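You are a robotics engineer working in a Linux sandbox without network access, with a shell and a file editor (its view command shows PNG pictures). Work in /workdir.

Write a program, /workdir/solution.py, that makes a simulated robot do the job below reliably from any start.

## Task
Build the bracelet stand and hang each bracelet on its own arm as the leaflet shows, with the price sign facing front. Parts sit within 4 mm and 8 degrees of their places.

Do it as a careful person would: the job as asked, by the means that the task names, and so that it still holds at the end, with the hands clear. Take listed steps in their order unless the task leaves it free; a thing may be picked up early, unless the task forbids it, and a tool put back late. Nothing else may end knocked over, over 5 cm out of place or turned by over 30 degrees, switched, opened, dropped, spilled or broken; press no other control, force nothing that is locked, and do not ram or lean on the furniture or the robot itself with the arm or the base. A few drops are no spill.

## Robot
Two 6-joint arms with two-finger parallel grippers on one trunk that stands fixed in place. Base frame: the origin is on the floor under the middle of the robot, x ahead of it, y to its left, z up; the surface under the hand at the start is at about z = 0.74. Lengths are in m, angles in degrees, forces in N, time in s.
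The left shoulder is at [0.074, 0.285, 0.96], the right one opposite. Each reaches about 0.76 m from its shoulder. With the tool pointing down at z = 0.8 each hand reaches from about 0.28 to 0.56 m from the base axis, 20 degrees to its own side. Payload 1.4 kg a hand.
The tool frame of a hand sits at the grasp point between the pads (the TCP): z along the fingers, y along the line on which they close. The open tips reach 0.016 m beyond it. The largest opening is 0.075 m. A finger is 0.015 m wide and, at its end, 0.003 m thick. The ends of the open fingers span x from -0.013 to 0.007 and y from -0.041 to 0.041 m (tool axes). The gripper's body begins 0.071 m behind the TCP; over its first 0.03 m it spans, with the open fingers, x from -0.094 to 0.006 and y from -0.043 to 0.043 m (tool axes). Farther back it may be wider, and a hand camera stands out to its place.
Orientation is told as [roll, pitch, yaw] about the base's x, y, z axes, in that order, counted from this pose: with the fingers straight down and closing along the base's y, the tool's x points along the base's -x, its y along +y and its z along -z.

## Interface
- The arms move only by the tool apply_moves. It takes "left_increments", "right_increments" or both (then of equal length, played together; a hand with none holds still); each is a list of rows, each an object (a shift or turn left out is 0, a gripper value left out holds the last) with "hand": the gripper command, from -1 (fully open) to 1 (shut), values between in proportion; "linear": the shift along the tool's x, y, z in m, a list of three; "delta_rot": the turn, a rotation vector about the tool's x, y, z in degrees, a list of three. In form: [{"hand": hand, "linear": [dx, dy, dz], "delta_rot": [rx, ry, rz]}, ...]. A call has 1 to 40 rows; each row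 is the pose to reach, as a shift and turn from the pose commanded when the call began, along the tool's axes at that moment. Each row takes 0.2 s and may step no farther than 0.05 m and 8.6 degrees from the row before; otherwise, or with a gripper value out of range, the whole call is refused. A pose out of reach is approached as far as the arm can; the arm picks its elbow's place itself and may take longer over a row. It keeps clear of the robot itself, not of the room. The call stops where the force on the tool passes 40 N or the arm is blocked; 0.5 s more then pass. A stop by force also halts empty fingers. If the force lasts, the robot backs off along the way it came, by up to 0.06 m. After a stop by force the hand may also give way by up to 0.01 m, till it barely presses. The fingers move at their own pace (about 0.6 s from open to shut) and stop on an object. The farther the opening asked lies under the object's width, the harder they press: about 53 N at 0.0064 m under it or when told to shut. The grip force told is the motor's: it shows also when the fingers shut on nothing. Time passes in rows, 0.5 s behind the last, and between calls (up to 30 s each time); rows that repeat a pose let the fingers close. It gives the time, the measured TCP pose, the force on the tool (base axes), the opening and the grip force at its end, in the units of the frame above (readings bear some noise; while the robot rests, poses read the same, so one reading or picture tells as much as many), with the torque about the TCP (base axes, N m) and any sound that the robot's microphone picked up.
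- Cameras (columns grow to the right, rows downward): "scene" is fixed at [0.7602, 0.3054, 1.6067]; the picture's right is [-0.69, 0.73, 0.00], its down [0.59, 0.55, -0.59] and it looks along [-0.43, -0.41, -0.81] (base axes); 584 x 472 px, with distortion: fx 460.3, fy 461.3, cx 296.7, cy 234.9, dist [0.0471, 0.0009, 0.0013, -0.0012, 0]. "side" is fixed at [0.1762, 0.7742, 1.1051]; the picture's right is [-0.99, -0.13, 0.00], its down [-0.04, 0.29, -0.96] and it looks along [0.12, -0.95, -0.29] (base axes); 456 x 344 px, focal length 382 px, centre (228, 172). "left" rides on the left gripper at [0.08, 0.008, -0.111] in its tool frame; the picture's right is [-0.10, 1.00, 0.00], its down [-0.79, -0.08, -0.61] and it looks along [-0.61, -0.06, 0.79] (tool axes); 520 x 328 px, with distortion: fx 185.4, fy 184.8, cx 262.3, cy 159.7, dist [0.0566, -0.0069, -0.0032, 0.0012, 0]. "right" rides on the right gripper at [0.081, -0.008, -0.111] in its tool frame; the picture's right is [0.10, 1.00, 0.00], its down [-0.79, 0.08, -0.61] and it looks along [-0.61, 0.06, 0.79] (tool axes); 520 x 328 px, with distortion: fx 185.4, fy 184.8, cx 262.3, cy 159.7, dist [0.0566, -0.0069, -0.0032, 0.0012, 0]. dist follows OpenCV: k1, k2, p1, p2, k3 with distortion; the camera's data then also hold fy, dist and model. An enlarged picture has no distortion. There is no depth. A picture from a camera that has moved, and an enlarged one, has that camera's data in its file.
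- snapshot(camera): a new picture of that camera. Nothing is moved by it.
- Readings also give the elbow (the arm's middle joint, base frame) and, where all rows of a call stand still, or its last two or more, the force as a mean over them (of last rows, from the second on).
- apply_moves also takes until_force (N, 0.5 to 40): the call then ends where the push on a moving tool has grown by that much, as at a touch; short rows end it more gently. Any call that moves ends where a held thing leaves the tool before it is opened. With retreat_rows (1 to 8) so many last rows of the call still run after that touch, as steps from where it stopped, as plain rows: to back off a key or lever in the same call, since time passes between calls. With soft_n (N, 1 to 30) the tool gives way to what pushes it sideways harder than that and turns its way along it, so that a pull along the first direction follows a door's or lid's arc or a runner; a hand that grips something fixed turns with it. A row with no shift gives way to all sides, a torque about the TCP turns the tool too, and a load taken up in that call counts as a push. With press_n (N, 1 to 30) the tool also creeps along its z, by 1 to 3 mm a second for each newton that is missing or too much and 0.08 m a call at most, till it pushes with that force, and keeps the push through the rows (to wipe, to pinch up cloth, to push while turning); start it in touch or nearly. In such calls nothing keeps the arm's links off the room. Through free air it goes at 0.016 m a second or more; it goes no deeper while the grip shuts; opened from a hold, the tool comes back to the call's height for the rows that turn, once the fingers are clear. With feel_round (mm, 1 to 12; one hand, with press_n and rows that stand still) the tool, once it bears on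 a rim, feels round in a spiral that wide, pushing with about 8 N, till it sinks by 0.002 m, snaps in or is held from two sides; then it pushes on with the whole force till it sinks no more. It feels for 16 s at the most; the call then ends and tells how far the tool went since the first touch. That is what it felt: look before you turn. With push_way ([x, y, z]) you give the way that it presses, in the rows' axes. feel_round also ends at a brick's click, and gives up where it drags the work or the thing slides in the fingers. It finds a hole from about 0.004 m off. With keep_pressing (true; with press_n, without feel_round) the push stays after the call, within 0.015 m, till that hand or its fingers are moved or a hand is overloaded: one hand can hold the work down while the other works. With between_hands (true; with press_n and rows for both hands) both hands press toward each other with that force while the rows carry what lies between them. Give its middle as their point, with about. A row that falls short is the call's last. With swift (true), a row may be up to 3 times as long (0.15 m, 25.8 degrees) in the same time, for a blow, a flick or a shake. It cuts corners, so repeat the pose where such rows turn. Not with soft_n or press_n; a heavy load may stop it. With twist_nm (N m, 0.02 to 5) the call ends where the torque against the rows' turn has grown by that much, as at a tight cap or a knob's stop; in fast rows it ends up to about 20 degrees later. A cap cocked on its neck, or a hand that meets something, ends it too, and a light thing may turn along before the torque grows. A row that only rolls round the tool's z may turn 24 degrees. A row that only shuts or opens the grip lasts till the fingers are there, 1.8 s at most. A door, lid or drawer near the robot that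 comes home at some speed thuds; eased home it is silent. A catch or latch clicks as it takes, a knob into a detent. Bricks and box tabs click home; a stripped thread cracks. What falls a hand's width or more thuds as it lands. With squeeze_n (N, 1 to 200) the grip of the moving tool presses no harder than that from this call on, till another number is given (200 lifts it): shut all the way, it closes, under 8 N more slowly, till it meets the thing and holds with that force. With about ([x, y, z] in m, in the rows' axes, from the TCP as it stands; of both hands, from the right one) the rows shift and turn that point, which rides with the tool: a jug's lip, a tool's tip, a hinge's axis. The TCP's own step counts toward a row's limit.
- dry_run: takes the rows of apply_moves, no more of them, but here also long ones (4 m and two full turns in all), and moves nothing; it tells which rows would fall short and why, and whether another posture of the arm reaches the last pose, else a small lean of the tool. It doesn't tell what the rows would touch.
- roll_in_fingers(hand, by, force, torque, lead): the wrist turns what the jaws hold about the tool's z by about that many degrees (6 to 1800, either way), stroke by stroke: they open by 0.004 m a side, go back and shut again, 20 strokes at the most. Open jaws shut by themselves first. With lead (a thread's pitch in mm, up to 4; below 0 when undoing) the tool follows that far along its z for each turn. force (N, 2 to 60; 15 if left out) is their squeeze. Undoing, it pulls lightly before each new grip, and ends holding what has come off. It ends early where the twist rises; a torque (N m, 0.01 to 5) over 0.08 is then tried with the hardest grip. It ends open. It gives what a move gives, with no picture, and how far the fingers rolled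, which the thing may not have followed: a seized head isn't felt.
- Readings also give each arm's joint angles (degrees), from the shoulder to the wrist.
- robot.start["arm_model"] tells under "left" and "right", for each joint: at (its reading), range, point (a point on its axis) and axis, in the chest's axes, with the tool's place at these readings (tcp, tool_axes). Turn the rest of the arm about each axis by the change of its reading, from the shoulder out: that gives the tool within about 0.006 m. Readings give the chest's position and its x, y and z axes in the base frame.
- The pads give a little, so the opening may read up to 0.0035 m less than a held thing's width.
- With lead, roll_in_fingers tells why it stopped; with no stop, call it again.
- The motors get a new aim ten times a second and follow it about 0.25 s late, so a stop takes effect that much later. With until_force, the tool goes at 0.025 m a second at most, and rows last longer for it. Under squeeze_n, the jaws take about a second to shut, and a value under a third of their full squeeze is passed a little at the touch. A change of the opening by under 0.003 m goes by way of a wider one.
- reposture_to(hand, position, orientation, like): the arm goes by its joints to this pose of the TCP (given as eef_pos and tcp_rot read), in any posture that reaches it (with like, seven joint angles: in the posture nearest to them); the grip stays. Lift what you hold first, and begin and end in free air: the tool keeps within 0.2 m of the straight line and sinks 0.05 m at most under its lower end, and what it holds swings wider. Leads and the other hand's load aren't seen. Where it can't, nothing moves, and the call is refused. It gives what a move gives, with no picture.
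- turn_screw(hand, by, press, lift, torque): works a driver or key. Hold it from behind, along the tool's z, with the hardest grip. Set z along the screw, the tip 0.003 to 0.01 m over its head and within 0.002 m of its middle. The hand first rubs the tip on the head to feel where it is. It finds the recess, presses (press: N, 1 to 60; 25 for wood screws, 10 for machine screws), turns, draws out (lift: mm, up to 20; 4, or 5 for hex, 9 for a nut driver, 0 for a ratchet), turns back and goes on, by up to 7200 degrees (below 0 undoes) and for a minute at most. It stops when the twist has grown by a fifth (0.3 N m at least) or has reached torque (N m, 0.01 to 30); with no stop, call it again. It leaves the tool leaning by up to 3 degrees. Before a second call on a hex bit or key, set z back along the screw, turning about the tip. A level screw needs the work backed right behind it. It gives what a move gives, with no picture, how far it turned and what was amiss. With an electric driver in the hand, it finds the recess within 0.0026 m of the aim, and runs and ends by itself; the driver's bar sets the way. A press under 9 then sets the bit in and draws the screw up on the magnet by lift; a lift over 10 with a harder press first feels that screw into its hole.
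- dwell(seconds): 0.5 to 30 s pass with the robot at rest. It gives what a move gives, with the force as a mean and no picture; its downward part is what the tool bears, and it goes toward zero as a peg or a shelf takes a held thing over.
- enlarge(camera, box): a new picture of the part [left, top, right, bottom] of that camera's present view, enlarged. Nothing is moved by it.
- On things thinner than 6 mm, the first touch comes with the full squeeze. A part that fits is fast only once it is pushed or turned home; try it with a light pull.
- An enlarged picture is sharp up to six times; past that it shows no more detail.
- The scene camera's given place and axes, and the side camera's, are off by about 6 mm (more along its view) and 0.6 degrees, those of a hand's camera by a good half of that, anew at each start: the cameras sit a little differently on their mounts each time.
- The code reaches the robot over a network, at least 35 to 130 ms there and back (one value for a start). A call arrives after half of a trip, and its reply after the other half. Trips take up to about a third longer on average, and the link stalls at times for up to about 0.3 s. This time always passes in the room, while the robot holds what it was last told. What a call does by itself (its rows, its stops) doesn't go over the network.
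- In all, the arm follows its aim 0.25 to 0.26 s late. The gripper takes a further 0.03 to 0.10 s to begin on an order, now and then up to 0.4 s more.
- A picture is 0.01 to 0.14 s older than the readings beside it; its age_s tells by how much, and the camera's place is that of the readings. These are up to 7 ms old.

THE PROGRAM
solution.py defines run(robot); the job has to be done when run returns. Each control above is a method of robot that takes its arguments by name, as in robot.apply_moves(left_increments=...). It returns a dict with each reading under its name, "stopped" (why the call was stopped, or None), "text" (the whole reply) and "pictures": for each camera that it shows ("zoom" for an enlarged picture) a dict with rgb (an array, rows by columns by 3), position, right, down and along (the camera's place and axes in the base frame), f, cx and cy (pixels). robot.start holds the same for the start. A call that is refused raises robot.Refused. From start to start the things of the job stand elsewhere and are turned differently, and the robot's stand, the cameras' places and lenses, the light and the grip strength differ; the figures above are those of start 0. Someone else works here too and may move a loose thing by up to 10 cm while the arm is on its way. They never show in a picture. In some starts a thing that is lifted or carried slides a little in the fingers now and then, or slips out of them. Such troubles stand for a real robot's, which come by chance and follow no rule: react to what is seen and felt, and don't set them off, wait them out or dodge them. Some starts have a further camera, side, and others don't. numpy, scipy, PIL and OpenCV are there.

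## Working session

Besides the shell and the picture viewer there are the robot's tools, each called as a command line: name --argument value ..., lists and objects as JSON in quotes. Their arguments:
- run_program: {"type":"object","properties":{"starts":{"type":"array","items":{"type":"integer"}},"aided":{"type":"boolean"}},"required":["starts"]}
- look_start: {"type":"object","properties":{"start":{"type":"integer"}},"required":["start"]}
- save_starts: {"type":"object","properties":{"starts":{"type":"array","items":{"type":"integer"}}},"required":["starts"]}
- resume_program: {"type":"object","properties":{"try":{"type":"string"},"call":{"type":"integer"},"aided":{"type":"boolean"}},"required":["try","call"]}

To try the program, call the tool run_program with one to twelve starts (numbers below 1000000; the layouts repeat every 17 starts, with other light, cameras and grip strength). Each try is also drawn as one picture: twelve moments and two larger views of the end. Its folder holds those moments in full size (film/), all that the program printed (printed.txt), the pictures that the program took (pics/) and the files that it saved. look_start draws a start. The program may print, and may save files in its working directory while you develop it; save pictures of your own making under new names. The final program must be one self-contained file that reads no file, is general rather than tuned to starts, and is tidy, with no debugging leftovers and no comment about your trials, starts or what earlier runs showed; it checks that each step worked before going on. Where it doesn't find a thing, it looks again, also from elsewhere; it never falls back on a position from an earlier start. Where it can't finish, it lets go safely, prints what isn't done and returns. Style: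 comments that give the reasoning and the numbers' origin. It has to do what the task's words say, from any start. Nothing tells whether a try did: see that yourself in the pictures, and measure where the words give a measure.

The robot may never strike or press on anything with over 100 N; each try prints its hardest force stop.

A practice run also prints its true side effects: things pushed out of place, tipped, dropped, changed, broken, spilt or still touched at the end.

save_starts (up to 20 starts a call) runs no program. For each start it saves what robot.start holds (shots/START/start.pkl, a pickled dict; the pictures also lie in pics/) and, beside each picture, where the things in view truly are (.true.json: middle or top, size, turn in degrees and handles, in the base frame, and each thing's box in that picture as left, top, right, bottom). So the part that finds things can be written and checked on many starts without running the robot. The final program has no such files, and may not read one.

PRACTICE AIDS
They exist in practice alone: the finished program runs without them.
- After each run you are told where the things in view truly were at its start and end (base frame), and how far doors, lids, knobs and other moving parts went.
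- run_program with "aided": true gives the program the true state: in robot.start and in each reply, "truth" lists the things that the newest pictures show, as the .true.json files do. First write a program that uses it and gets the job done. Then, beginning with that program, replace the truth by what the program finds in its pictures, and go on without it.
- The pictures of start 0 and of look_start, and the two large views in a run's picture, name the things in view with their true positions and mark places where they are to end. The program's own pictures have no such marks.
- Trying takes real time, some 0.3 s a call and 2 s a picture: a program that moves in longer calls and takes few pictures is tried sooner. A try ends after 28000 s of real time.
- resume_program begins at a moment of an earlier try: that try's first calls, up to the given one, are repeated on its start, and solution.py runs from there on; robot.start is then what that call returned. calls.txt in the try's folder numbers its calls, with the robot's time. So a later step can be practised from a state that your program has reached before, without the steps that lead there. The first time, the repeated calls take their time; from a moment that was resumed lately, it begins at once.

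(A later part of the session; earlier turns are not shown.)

```bash
cd /workdir; wc -l src/*; ls dev; cat src/a_geometry.py src/b_shapes.py
```

```text
   227 src/a_geometry.py
   335 src/b_shapes.py
   506 src/c_world.py
   200 src/d_finding.py
   289 src/e_moving.py
   153 src/f_looking.py
   244 src/g_planning.py
   394 src/h_skills.py
   297 src/i_job.py
  2645 total
__pycache__
build.py
col.pkl
dbg.py
dims.py
dm.py
ed.py
err14.pkl
exp1.py
exp10.py
exp11.py
exp12.py
exp13.py
exp2.py
exp3.py
exp4.py
exp5.py
exp6.py
exp7.py
exp8.py
exp9.py
fake.py
feas.py
harness.py
ins.py
kin.py
lg.sh
mk.sh
mon.sh
mont.py
old_h_job.txt
p1.py
pk.py
sol.py
t1.py
t10.py
t11.py
t12.py
t13.py
t14.py
t15.py
t16.py
t17.py
t18.py
t19.py
t2.py
t20.py
t21.py
t22.py
t23.py
t24.py
t25.py
t26.py
t27.py
t28.py
t29.py
t3.py
t30.py
t31.py
t32.py
t33.py
t34.py
t35.py
t36.py
t37.py
t38.py
t39.py
t4.py
t40.py
t41.py
t42.py
t43.py
t44.py
t45.py
t46.py
t47.py
t48.py
t5.py
t50.py
t51.py
t52.py
t53.py
t54.py
t55.py
t56.py
t57.py
t58.py
t59.py
t6.py
t7.py
t8.py
t9.py
truths.py
vis.py
"""Builds the bracelet stand and hangs the bracelets as its leaflet shows.

The arms know their own place only to some millimetres and degrees, and the joints of the stand leave
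0.3 mm of play a side, so everything is done by sight:
  * One Kalman filter holds the poses of all things, the arms' joint errors and the cameras' mounts.
    Every picture corrects it by matching the edges of the things' known shapes.
  * A planner samples grasps that suit both the picking and the placing, and passes a part from hand
    to hand where no single grasp does.
  * The motion layer takes the joints' friction out of small moves.
Lengths are in metres and angles in degrees; only twists (shift, turn) hold radians.
"""
from collections import Counter, namedtuple
from contextlib import suppress
from functools import cached_property
from itertools import islice

import cv2
import numpy as np
from scipy.linalg import eigh
from scipy.ndimage import gaussian_filter1d, maximum_filter
from scipy.spatial import ConvexHull
from scipy.spatial.distance import cdist
from scipy.spatial.transform import Rotation

TABLE = 0.74
EYE, UP = np.eye(4), np.array([0, 0, 1.0])
RANDOM = np.random.default_rng(0)
norm, uniform, choice = np.linalg.norm, RANDOM.uniform, RANDOM.choice


class Trouble(Exception):
    """A step did not work. The job looks at how things stand and tries again."""


class Missing(Trouble):
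    """A thing may not be where it was thought to be."""

    def __init__(self, body, why="is not in its place"):
        super().__init__(f"the {body.kind} {why}")
        self.body = body


# ---------------------------------------------------------------------------------------------- poses
# A pose is a 4x4 matrix. These helpers also take arrays and then give stacks of poses.

def at(x=0.0, y=0.0, z=0.0):
    x, y, z = np.broadcast_arrays(x, y, z)
    T = np.empty(x.shape + (4, 4))
    T[...] = EYE
    T[..., 0, 3], T[..., 1, 3], T[..., 2, 3] = x, y, z
    return T


def turn(axis, degrees):
    a = np.radians(degrees)
    i, j = (axis + 1) % 3, (axis + 2) % 3
    T = at(np.zeros(np.shape(a)))
    T[..., i, i] = T[..., j, j] = np.cos(a)
    T[..., j, i] = np.sin(a)
    T[..., i, j] = -np.sin(a)
    return T


def rx(degrees):
    return turn(0, degrees)


def ry(degrees):
    return turn(1, degrees)


def rz(degrees):
    return turn(2, degrees)


def inv(T):
    U = np.zeros(T.shape)
    U[..., :3, :3] = T[..., :3, :3].swapaxes(-1, -2)
    U[..., :3, 3:] = -U[..., :3, :3] @ T[..., :3, 3:]
    U[..., 3, 3] = 1
    return U


def apply(T, points):
    return np.asarray(points) @ T[..., :3, :3].swapaxes(-1, -2) + T[..., None, :3, 3]


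def chain(*sets):
    """All products of one pose from each set."""
    out = EYE[None]
    for s in sets:
        out = (out[:, None] @ np.reshape(s, (1, -1, 4, 4))).reshape(-1, 4, 4)
    return out


def from_twist(v):
    T = at(*v[:3])
    T[:3, :3] = cv2.Rodrigues(np.array(v[3:], float))[0]
    return T


def to_twist(T):
    return np.r_[T[:3, 3], Rotation.from_matrix(T[:3, :3]).as_rotvec()]


def adjoint(T):
    """Carries a twist from the axes of T into those of its parent."""
    A = np.zeros((6, 6))
    A[:3, :3] = A[3:, 3:] = T[:3, :3]
    A[:3, 3:] = np.cross(T[:3, 3], T[:3, :3].T).T
    return A


def gap(A, B):
    """Distance and angle between two poses."""
    cos = ((A[..., :3, :3] * B[..., :3, :3]).sum((-1, -2)) - 1) / 2
    return norm(A[..., :3, 3] - B[..., :3, 3], axis=-1), np.degrees(np.arccos(np.clip(cos, -1, 1)))


def line(A, B, step):
    """Poses along the straight way from A (left out) to B."""
    v = to_twist(inv(A) @ B)
    n = int(max(norm(v[:3]), 0.2 * norm(v[3:])) / step) + 1
    return np.array([A @ from_twist(v * i / n) for i in range(1, n + 1)])


def spread(shift, degrees):
    """Covariance of a twist; each argument is one standard deviation or three."""
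    return np.diag(np.r_[shift * np.ones(3), np.radians(degrees) * np.ones(3)] ** 2)


DOWN = ry(180)


def tool(x, y, z, yaw=0.0, tilt=0.0):
    """Tool pose with the fingers tilted from straight down toward the heading yaw."""
    return at(x, y, z) @ rz(yaw) @ ry(-np.asarray(tilt)) @ DOWN


# ----------------------------------------------------------------------------------------- kinematics
# Link lengths and ranges are those of robot.start["arm_model"]. The joints are yaw, shoulder, elbow,
# wrist pitch, wrist swing and roll, counted alike for both arms.

SIDES = {"left": 1, "right": -1}
UPPER_ARM, FOREARM, FOREARM_BEND = 0.264, np.hypot(0.245, 0.06), np.degrees(np.arctan2(0.06, 0.245))
WRIST, TCP = 0.074, np.array([0.044, 0.0, 0.1663])
# The elbow is kept from its stretched position and the swing from the wrist's singular one.
LOW = np.array([-115, -86, 27, -85, -76, -115.0])
HIGH = np.array([115, 115, 172, 85, 76, 115.0])
JOINT_AXES = np.array([[0, 0, 1], [0, 1, 0], [0, 1, 0], [0, 1, 0], [-1, 0, 0], [0, 0, -1.0]])


def links(side, q):
    """The frames behind each of the six joints, and the tool's."""
    q = np.moveaxis(q, -1, 0)
    frames = [at(0.06, 0.3 * side, 0.96) @ rz(q[0])]
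    for step in (at(0.02) @ ry(q[1]), at(z=UPPER_ARM) @ ry(q[2] - 90), at(0.245, 0, 0.06) @ ry(q[3] - 90),
                 at(z=-WRIST) @ rx(-q[4]), rz(-q[5]), DOWN @ at(*TCP)):
        frames.append(frames[-1] @ step)
    return frames


def forward(side, q):
    return links(side, q)[-1]


def inverse(side, T):
    """Joint angles for tool poses; NaN where a pose is too far."""
    R = T[..., :3, :3]
    w = T[..., :3, 3] - R @ TCP - [0.06, 0.3 * side, 0.96]
    yaw = np.arctan2(w[..., 1], w[..., 0])
    outward = np.stack([np.cos(yaw), np.sin(yaw), 0 * yaw], -1)
    across = np.stack([-np.sin(yaw), np.cos(yaw), 0 * yaw], -1)
    tilt = np.arctan2((R[..., 2] * outward).sum(-1), -R[..., 2, 2])
    swing = -np.arcsin(np.clip((R[..., 2] * across).sum(-1), -1, 1))
    roll = np.arctan2((R[..., 0] * across).sum(-1), (R[..., 1] * across).sum(-1))
    r = np.hypot(w[..., 0], w[..., 1]) - 0.02 - WRIST * np.sin(tilt)
    h = w[..., 2] + WRIST * np.cos(tilt)
    cos = (r * r + h * h - UPPER_ARM ** 2 - FOREARM ** 2) / (2 * UPPER_ARM * FOREARM)
    bend = np.arccos(np.where(abs(cos) <= 1, cos, np.nan))
    shoulder = np.arctan2(r, h) - np.arctan2(FOREARM * np.sin(bend), UPPER_ARM + FOREARM * cos)
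    elbow = bend + np.radians(FOREARM_BEND)
    return np.degrees(np.stack([yaw, shoulder, elbow, np.pi - tilt - shoulder - elbow, swing, roll], -1))


def headroom(q):
    """Degrees left to the nearest end of a joint's range; those of a nearly stretched elbow give little reach."""
    return np.nan_to_num(np.minimum((q - LOW) * [1, 1, 0.5, 1, 1, 1], HIGH - q).min(-1), nan=-99)


def jacobian(side, q):
    """Twists of the six joints in the base frame, per radian, as columns."""
    frames = np.array(links(side, q)[:6])
    axes = (frames[:, :3, :3] @ JOINT_AXES[..., None])[..., 0]
    return np.c_[np.cross(frames[:, :3, 3], axes), axes].T


# Balls (x, y, z, radius) that fill the arm, by link. The sizes were measured in pictures of the robot.
ARM_BALLS = {
    1: [(0, 0, z, 0.042) for z in (0.07, 0.12, 0.17, 0.22)],
    2: [(0, 0, 0, 0.048), (0.05, 0, 0.05, 0.042), (0.1, 0, 0.06, 0.038), (0.15, 0, 0.06, 0.038),
        (0.2, 0, 0.06, 0.038), (0.245, 0, 0.06, 0.044), (0.065, 0, 0.014, 0.036), (0.125, 0, 0.03, 0.034),
        (0.185, 0, 0.045, 0.034)],
    3: [(0.04, 0, -0.03, 0.04), (0.05, 0, -0.074, 0.034), (0.078, 0, -0.074, 0.036), (0, 0, -0.074, 0.034)],
    6: [(-0.044, 0, -0.11, 0.033), (-0.044, 0, -0.14, 0.033), (-0.08, 0, -0.098, 0.02),  # motors
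        (0.088, 0, -0.121, 0.027), (0.05, 0, -0.126, 0.014), (0.025, 0, -0.128, 0.013),  # camera and its rod
        (0.0, 0, -0.13, 0.013)]
       + [(x, y, -0.077, 0.016) for x in (-0.082, -0.057, -0.032, -0.007) for y in (-0.03, 0, 0.03)]
       + [(x, 0, -0.066, 0.011) for x in (-0.036, -0.02, -0.004)],
}
# A finger is a triangular plate that thickens toward its root; y counts outward from its pad.
FINGER_BALLS = np.array([(x, y, z, r) for z, y, r, xs in (
    (0.0135, 0.001, 0.0027, (-0.002, 0.0045)), (0.007, 0.002, 0.004, (-0.009, -0.003, 0.0032)),
    (-0.001, 0.004, 0.005, (-0.016, -0.007, 0.002)), (-0.011, 0.007, 0.007, (-0.024, -0.012, 0.0)),
    (-0.024, 0.010, 0.0095, (-0.038, -0.02, -0.003)), (-0.04, 0.014, 0.012, (-0.062, -0.044, -0.025, -0.006)),
    (-0.06, 0.02, 0.017, (-0.047, -0.028, -0.009)), (-0.056, 0.014, 0.013, (-0.091, -0.07))) for x in xs])
RADII = np.r_[[b[3] for balls in ARM_BALLS.values() for b in balls], FINGER_BALLS[:, 3], FINGER_BALLS[:, 3]]
FINGERS = slice(-2 * len(FINGER_BALLS), None)
HAND = slice(FINGERS.start - len(ARM_BALLS[6]), None)
PALM = slice(HAND.start, FINGERS.start)
FULL_OPEN = 0.075


def arm_balls(side, q, opening):
    frames = links(side, q)
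    fingers = [apply(frames[6] @ at(y=s * opening / 2), FINGER_BALLS[:, :3] * [1, s, 1]) for s in (1, -1)]
    return np.concatenate([apply(frames[k], np.array(b)[:, :3]) for k, b in ARM_BALLS.items()] + fingers, -2)


# --------------------------------------------------------------------------------------------- shapes

class Solid:
    """A convex piece of a thing. For collisions it counts as its box, or as a drum about an axis."""

    def __init__(self, corners, paint=None, axis=None):
        self.corners = V = np.asarray(corners, float)
        self.paint, self.axis, self.pieces = paint, axis, [V]
        self.middle, self.half = (V.max(0) + V.min(0)) / 2, (V.max(0) - V.min(0)) / 2
        hull = ConvexHull(V)
        normals = hull.equations[:, :3]
        edges = np.array([(face[k - 1], face[k - 2], f, g) for f, face in enumerate(hull.simplices)
                          for k, g in enumerate(hull.neighbors[f]) if g > f and normals[f] @ normals[g] < 1 - 1e-7])
        self.edges = np.stack([V[edges[:, 0]], V[edges[:, 1]], np.tile(V.mean(0), (len(edges), 1))], 1)
        self.normals = normals[edges[:, 2:]]
        self.crease = self.normals.prod(1).sum(1) < 0.5
        self.planes = np.unique(hull.equations.round(7), axis=0)

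    def keep_edges(self, keep):
        self.edges, self.normals, self.crease = self.edges[keep], self.normals[keep], self.crease[keep]

    def interior(self):
        """Random points well inside."""
        points = RANDOM.dirichlet(np.full(len(self.corners), 1.5 / len(self.corners)), 600) @ self.corners
        depth = -(points @ self.planes[:, :3].T + self.planes[:, 3]).max(1)
        return points[depth > min(0.0045, depth.max() / 2)]

    def outline(self, eye):
        """The edges that show from the eye: the silhouette and the sharp creases."""
        facing = ((eye - self.edges[:, :1]) * self.normals).sum(2) > 0
        return self.edges[(facing[:, 0] != facing[:, 1]) | (self.crease & facing[:, 0])]

    def hides(self, points, eye, grow):
        depth = points @ self.planes[:, :3].T + self.planes[:, 3] - grow
        slope = (eye - points) @ self.planes[:, :3].T
        cross = -depth / np.where(slope == 0, 1e-12, slope)
        return np.where(slope < 0, cross, 0).max(1) < np.where(slope >= 0, cross, 1).min(1)

    def distance(self, points):
        d = abs(points - self.middle)
        if self.axis is None:
            d -= self.half
        else:
            a = self.axis
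            d = np.stack([np.hypot(d[:, a - 1], d[:, a - 2]) - self.half[a - 1], d[:, a] - self.half[a]], 1)
        return norm(np.maximum(d, 0), axis=1) + np.minimum(d.max(1), 0)


def behind_balls(points, eye, centres, radii):
    """Whether a ball lies between each point and the eye."""
    rays, centres = points - eye, centres - eye
    lengths = norm(rays, axis=1, keepdims=True)
    along = (rays / lengths) @ centres.T
    chord = radii ** 2 - (centres ** 2).sum(1) + along ** 2
    return ((chord > 0) & (along > 0) & (along - np.sqrt(abs(chord)) < lengths)).any(1)


class Beads:
    """A bracelet: a ring of beads about the y axis."""
    COUNT, CIRCLE, BEAD = 17, 0.0332, 0.0058

    def __init__(self, paint, margin=0.0):
        self.paint, self.margin = paint, margin
        self.centres = (ry(np.arange(self.COUNT) * 360 / self.COUNT) @ at(z=self.CIRCLE))[:, :3, 3]
        self.corners = np.vstack([self.centres * (1 + self.BEAD / self.CIRCLE) + [0, s * self.BEAD, 0] for s in (-1, 1)])
        self.pieces = self.centres[:, None] + self.BEAD * np.vstack([np.eye(3), -np.eye(3)])

    def interior(self):
        return self.centres

    def outline(self, eye):
        u = np.cross(eye - self.centres, [0.3, 0.5, 0.8])
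        v = np.cross(eye - self.centres, u)
        a = np.linspace(0, 2 * np.pi, 25)[:, None, None]
        rim = self.centres + self.BEAD * (np.cos(a) * u / norm(u, axis=1)[:, None]
                                          + np.sin(a) * v / norm(v, axis=1)[:, None])
        edges = np.stack([rim[:-1], rim[1:], 0 * rim[1:] + self.centres], 2).reshape(-1, 3, 3)
        # One bead hardly shows against another.
        return edges[~self.hides(2 * edges[:, 0] - eye, eye, -0.0002)]

    def hides(self, points, eye, grow):
        return behind_balls(points, eye, self.centres, self.BEAD + grow)

    def distance(self, points):
        return np.hypot(np.hypot(points[:, 0], points[:, 2]) - self.CIRCLE, points[:, 1]) - self.BEAD - self.margin


def rectangle(width, depth, z, x=0.0, y=0.0):
    return [(x + i * width / 2, y + j * depth / 2, z) for i, j in ((1, 1), (-1, 1), (-1, -1), (1, -1))]


def circle(radius, z, x=0.0, y=0.0):
    a = np.arange(28) * 2 * np.pi / 28
    return list(zip(x + 1.004 * radius * np.cos(a), y + 1.004 * radius * np.sin(a), z + 0 * a))


def box(width, depth, bottom, top, paint=None, x=0.0, y=0.0):
    return Solid(rectangle(width, depth, bottom, x, y) + rectangle(width, depth, top, x, y), paint)


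def lathed(profile, paint, axis=2):
    return Solid(np.roll(sum((circle(r, z) for r, z in profile), []), axis - 2, 1), paint, axis)


class Shape:
    """What a kind of thing looks like, how it may lie and, for a part, how it can be held.

    marks: outlines of holes, counter-clockwise seen from outside.
    rests: its poses on a level surface, the one in which it is laid out first.
    turns: the turns that leave it the same.
    balls: (x, y, z, radius) that fill it, to keep it clear of things while it is carried.
    draw: a function that draws random grasps as families of (hand poses, width, costs).
    weight: in N, as the arm's sag tells it.
    """

    def __init__(self, solids, marks=(), rests=(EYE,), turns=(EYE,), balls=(), draw=None, weight=0.1):
        self.solids, self.rests, self.turns, self.weight = solids, np.array(rests), np.array(turns), weight
        self.marks, self.balls, self.draw = [np.array(m) for m in marks], np.array(balls), draw
        self.corners = np.vstack([s.corners for s in solids])
        self.middle = (self.corners.max(0) + self.corners.min(0)) / 2
        self.radius = norm(self.corners - self.middle, axis=1).max()

    def outline(self, eye):
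        """Rows of (start, end, a point inside) for the edges that may show from the eye."""
        edges = [s.outline(eye) for s in self.solids]
        edges += [np.stack([m, np.roll(m, 1, 0), 0 * m + m.mean(0)], 1) for m in self.marks
                  if np.cross(m[1] - m[0], m[2] - m[1]) @ (eye - m[0]) > 0]
        return np.vstack(edges)

    def hides(self, points, eye, grow=-2e-4):
        """Whether the shape, grown by so much, lies between each point and the eye."""
        hidden = np.zeros(len(points), bool)
        radius = self.radius + abs(grow)
        near = np.flatnonzero(behind_balls(points, eye, self.middle[None], radius) | (norm(eye - self.middle) < radius))
        for solid in self.solids if len(near) else ():
            hidden[near] |= solid.hides(points[near], eye, grow)
        return hidden

    def distance(self, points):
        return np.min([s.distance(points.reshape(-1, 3)) for s in self.solids], 0).reshape(points.shape[:-1])

    @cached_property
    def spots(self):
        """Some twenty points (paint, place) spread through the shape."""
        spots = [(s.paint, p) for s in self.solids for p in s.interior()]
        places, chosen = np.array([p for _, p in spots]), [0]
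        while len(chosen) < 20:
            chosen.append(cdist(places, places[chosen]).min(1).argmax())
        return [spots[i] for i in chosen]

    def grasps(self, count):
        """Random grasps (hand poses in the part's frame, widths, costs) that keep the part off the palm."""
        families = self.draw(count)
        poses = np.vstack([f[0] for f in families])
        widths, costs = (np.concatenate([f[k] * np.ones(len(f[0])) for f in families]) for k in (1, 2))
        palm = np.array(ARM_BALLS[6])
        free = (self.distance(apply(poses, palm[:, :3])) - palm[:, 3]).min(1) > 0.006
        return poses[free], widths[free], costs[free]


TIP = 0.016


def pinch(T, depth=0.009):
    """Grasps that close along the y of T on its origin, the tips reaching depth past it along -z."""
    return T @ DOWN @ at(0.001, 0, depth - TIP)


def around(step):
    return np.arange(-180.0, 180, step)


# All sizes below were measured by fitting the shapes to enlarged pictures.
TENON, BASE_TOP, BAR_HALF = 0.018, 0.026, 0.0165


def post_shape(length):
    def tenon(end, inward):
        return Solid(rectangle(0.011, 0.011, end) + rectangle(0.014, 0.014, end + inward * 0.0015)
                     + rectangle(0.014, 0.014, end + inward * TENON), "wood")

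    def draw(n):
        spot = at(z=uniform(0.029, length - 0.029, n))
        return [(pinch(spot @ rz(choice(around(90), n)) @ ry(uniform(-180, 180, n)), 0.011), 0.024, 0.0)]

    return Shape([box(0.0236, 0.0236, TENON, length - TENON, "wood"), tenon(0, 1), tenon(length, -1)],
                 rests=[EYE, at(-length / 2, 0, 0.012) @ ry(90)],
                 turns=chain([EYE, at(z=length) @ rx(180)], rz(around(90))), draw=draw, weight=5.6 * (length - 0.023),
                 balls=[(0, 0, z, 0.015) for z in np.linspace(0.012, length - 0.012, int(length / 0.015))])


def bar_shape():
    def draw(n):
        # The block's flat sides set the bar straight in the hand and take a push best; the farther out on
        # an arm, the more easily the bar pivots between the pads.
        m = n // 4
        on_block = pinch(at(z=0.002) @ rz(choice([0, 180], m)) @ ry(uniform(-50, 50, m) + choice([0, 0, 180], m)))
        x, depth = uniform(0.026, 0.075, n) * choice([-1, 1], n), uniform(0.003, 0.01, n)
        on_arm = pinch(at(x) @ rx(uniform(-1, 1, n) * choice([60, 180], n)) @ rz(choice([0, 180], n))
                       @ ry(uniform(-70, 70, n)), depth)
        # The finger's plate must not reach over the block, which stands out from the linen.
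        corners = apply(inv(on_arm) @ at(np.sign(x) * 0.014), [(0, y, z) for y in (-0.0165, 0.0165)
                                                                 for z in (-0.0165, 0.0165)])
        ok = ~((corners[..., 0] < 0.009) & (corners[..., 2] < 0.018)
               & (corners[..., 0] > corners[..., 2] - 0.023)).any(1)
        return [(on_block, 0.033, 0.0), (on_arm[ok], 0.031, (0.4 + 15 * abs(x) + 0.003 / depth)[ok])]

    arms = [lathed([(0.0155, s * 0.014), (0.0155, s * 0.083), (0.0146, s * 0.0851), (0.0125, s * 0.086)], "linen", 0)
            for s in (-1, 1)]
    return Shape([box(0.028, 0.033, -BAR_HALF, BAR_HALF, "wood")] + arms,
                 rests=[at(z=BAR_HALF)], turns=rz([0, 180]), draw=draw, weight=0.7,
                 balls=[(x, 0, 0, 0.018) for x in np.linspace(-0.074, 0.074, 11)] + [(0, 0, 0, 0.023)])


def cone_shape():
    def draw(n):
        # The collar gives the pads a line to bear on, the taper hardly more than a point.
        def at_height(z):
            return pinch(at(z=z) @ rz(uniform(-180, 180, n // 2)) @ ry(uniform(-140, 140, n // 2)))
        z = uniform(0.038, 0.06, n // 2)
        return [(at_height(0.0245), 0.028, 0.0), (at_height(z), 0.035 - 0.33 * z, 30 * z)]

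    return Shape([lathed([(0.014, 0.012), (0.014, 0.024)], "wood"),
                  lathed([(0.0125, 0.024), (0.0047, 0.0705), (0.0035, 0.0717)], "linen"),
                  lathed([(0.004, 0), (0.005, 0.001), (0.005, 0.012)], "wood")],
                 rests=[EYE, at(-0.03, 0, 0.0185) @ ry(101)], turns=rz(around(12)), draw=draw,
                 balls=[(0, 0, z, r) for z, r in ((0.005, 0.006), (0.019, 0.015), (0.036, 0.012), (0.05, 0.009),
                                                   (0.064, 0.008))])


def sign_shape():
    def draw(n):
        # Held by its faces only, since a card buckles when squeezed edge to edge. Its play in the rack
        # and the soft wrist let it be taken somewhat askew, which gains reach.
        x, askew = uniform(-0.027, 0.027, n), uniform(-12, 12, n) * choice([0, 0, 1], n)
        spot = at(x, 0, uniform(0.025, 0.041, n)) @ rx(askew)
        return [(pinch(spot @ rz(choice([0, 180], n)) @ ry(uniform(-180, 180, n))), 0.003,
                 25 * abs(x) + abs(askew) / 3)]

    return Shape([box(0.07, 0.003, 0, 0.05, "linen")], draw=draw,
                 rests=[EYE, at(0, -0.025, 0.0015) @ rx(-90), at(0, 0.025, 0.0015) @ rx(90)],
                 balls=[(x, 0, z, 0.007) for x in np.linspace(-0.03, 0.03, 6) for z in np.linspace(0.005, 0.045, 4)])


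def bracelet_shape(colour):
    beads = Beads(colour)
    steps = around(360 / Beads.COUNT)

    def draw(n):
        # Two neighbouring beads are pinched. The more nearly that is along the ring's axis, the more of the
        # hole is left to the bar; a ring that lies flat is pinched across, and only just past the beads' middle.
        between = ry(choice(steps, n) + 180 / Beads.COUNT) @ at(z=Beads.CIRCLE)
        lean, roll = uniform(-55, 55, n), uniform(-1, 1, n) * choice([0, 40, 60, 110], n)
        poses = pinch(between @ rx(roll) @ rz(choice([0, 180], n)) @ ry(lean), np.where(abs(roll) < 60, 0.007, 0.004))
        fingers = [apply(poses @ at(y=s * Beads.BEAD), FINGER_BALLS[:, :3] * [1, s, 1]).reshape(-1, 3) for s in (1, -1)]
        ok = np.min([beads.distance(f).reshape(n, -1) - FINGER_BALLS[:, 3] for f in fingers], (0, 2)) > -0.0025
        return [(poses[ok], 0.011, ((lean / 50) ** 2 + (roll / 50) ** 2)[ok])]

    return Shape([beads], rests=[at(z=0.046), at(z=Beads.BEAD) @ rx(90)], turns=chain(rz([0, 180]), ry(steps)),
                 balls=np.c_[beads.centres, np.full(Beads.COUNT, 0.006)], draw=draw, weight=0.35)


# The stand's frame has its front toward -y, so +x is the right in the leaflet's pictures.
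POSTS = {"short post": (0.0895, -0.046), "medium post": (0.1445, 0.029), "tall post": (0.1995, 0.104)}
CONE_HOLE, SIGN_SLOT, SIGN_DEPTH = (0.055, -0.109), (-0.045, -0.109), 0.01
# The rack's holes, as the poses of what stands in them.
RACK_SEATS = {"cone": [at(0.065, -0.068, 0.012)], "sign": [at(-0.04, -0.068, 0.024 - SIGN_DEPTH)],
              **{post: at([-0.07, 0, 0.07], 0, 0.024 - TENON) for post in POSTS}}
# Where the leaflet hangs each bracelet, in the order of its steps 5 and 6: post and place along the bar.
BRACELETS = {"pink": ("tall post", 0.052), "blue": ("tall post", -0.052),
             "black": ("medium post", 0.052), "green": ("medium post", -0.052),
             "orange": ("short post", 0.052), "red": ("short post", -0.052)}

FINGERTIP = Solid([(x, y, 0.0155) for x in (0.0059, -0.0051) for y in (0, 0.003)]
                  + [(0.0049, 0, -0.0165), (-0.0321, 0, -0.0165), (0.0049, 0.0095, -0.0165)])
FINGERTIP.crease[:] = False

# Where the base meets the table its edges are lost in shadow, so they are not matched.
SLAB = box(0.2, 0.26, 0, BASE_TOP, "wood")
SLAB.keep_edges(SLAB.edges[:, :2, 2].max(1) > 0)

SHAPES = {name: post_shape(length) for name, (length, _) in POSTS.items()}
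SHAPES.update({colour: bracelet_shape(colour) for colour in BRACELETS})
SHAPES.update(
    bar=bar_shape(), cone=cone_shape(), sign=sign_shape(),
    base=Shape([SLAB],
               [rectangle(0.0146, 0.0146, BASE_TOP, 0, y) for _, y in POSTS.values()]
               + [circle(0.0054, BASE_TOP, *CONE_HOLE), rectangle(0.0712, 0.0042, BASE_TOP, *SIGN_SLOT)]),
    rack=Shape([box(0.22, 0.117, 0, 0.024, "dark", y=-0.033)],
               [rectangle(0.015, 0.015, 0.024), circle(0.0055, 0.024, 0.065, -0.068)]),
    # The part of a holder that one bracelet stands in.
    slot=Shape([box(0.072, 0.05, 0, 0.006, "tray")]
               + [box(0.072, 0.0037, 0.006, 0.029, "tray", y=y) for y in (-0.0085, 0.0085)]),
    halo=Shape([Beads(None, 0.005)]),
    carton=Shape([box(0.1, 0.175, 0, 0.09, "tray")]),
    # The leaflet is an A3 sheet that leans back from its lower edge.
    leaflet=Shape([Solid(apply(ry(-60), rectangle(0.297, 0.42, 0, 0.152) + rectangle(0.297, 0.42, -0.002, 0.152)),
                         "linen")]),
    fingertip=Shape([FINGERTIP]),
    # A finger and the palm, in the tool's frame, with the finger's pad at y = 0.
    finger=Shape([FINGERTIP,
                  Solid([(x, y, z) for z, back, thick in ((-0.016, -0.034, 0.012), (-0.055, -0.1, 0.03))
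                         for x in (0.007, back) for y in (0, thick)]),
                  box(0.051, 0.075, -0.072, -0.057, x=-0.02, y=-0.003)]),
    palm=Shape([box(0.1, 0.086, -0.087, -0.068, x=-0.044), box(0.06, 0.06, -0.2, -0.087, x=-0.044)]),
    # The robot's own crossbar and mast.
    trunk=Shape([box(0.234, 0.9, 0.805, 0.868, x=0.042), box(0.07, 0.07, 0.868, 1.8, x=-0.047)]
                + [box(0.08, 0.08, 0.868, 0.93, x=0.06, y=y) for y in (-0.3, 0.3)]))


def clearance(points, radii, obstacles, floor=TABLE, far=0.03):
    """Least gap, up to far, between each set of balls and the floor or any (shape, pose) obstacle."""
    room = np.minimum(points[..., 2] - floor - radii, far)
    low, high = points.min((0, 1)), points.max((0, 1))
    for shape, T in obstacles:
        middle = T[:3, :3] @ shape.middle + T[:3, 3]
        if norm(middle - np.clip(middle, low, high)) > shape.radius + 0.05 + far:
            continue
        offset = points - middle
        near = np.einsum("ijk,ijk->ij", offset, offset) < (shape.radius + far + radii) ** 2
        if near.any():
            gaps = shape.distance(apply(inv(T), points[near])) - np.broadcast_to(radii, near.shape)[near]
            room[near] = np.minimum(room[near], gaps)
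    return room.min(1)


def arm_room(points, obstacles, floor=TABLE):
    """Least gap that the balls of an arm keep from the obstacles, and its hand from its own upper arm."""
    elbow = points[:, 4:5]
    down = (points[:, :1] - elbow) / norm(points[:, :1] - elbow, axis=2, keepdims=True)
    offset = points[:, HAND] - elbow
    offset -= np.clip((offset * down).sum(2, keepdims=True), 0, UPPER_ARM) * down
    return np.minimum(clearance(points, RADII, obstacles, floor), (norm(offset, axis=2) - RADII[HAND]).min(1) - RADII[0])
```

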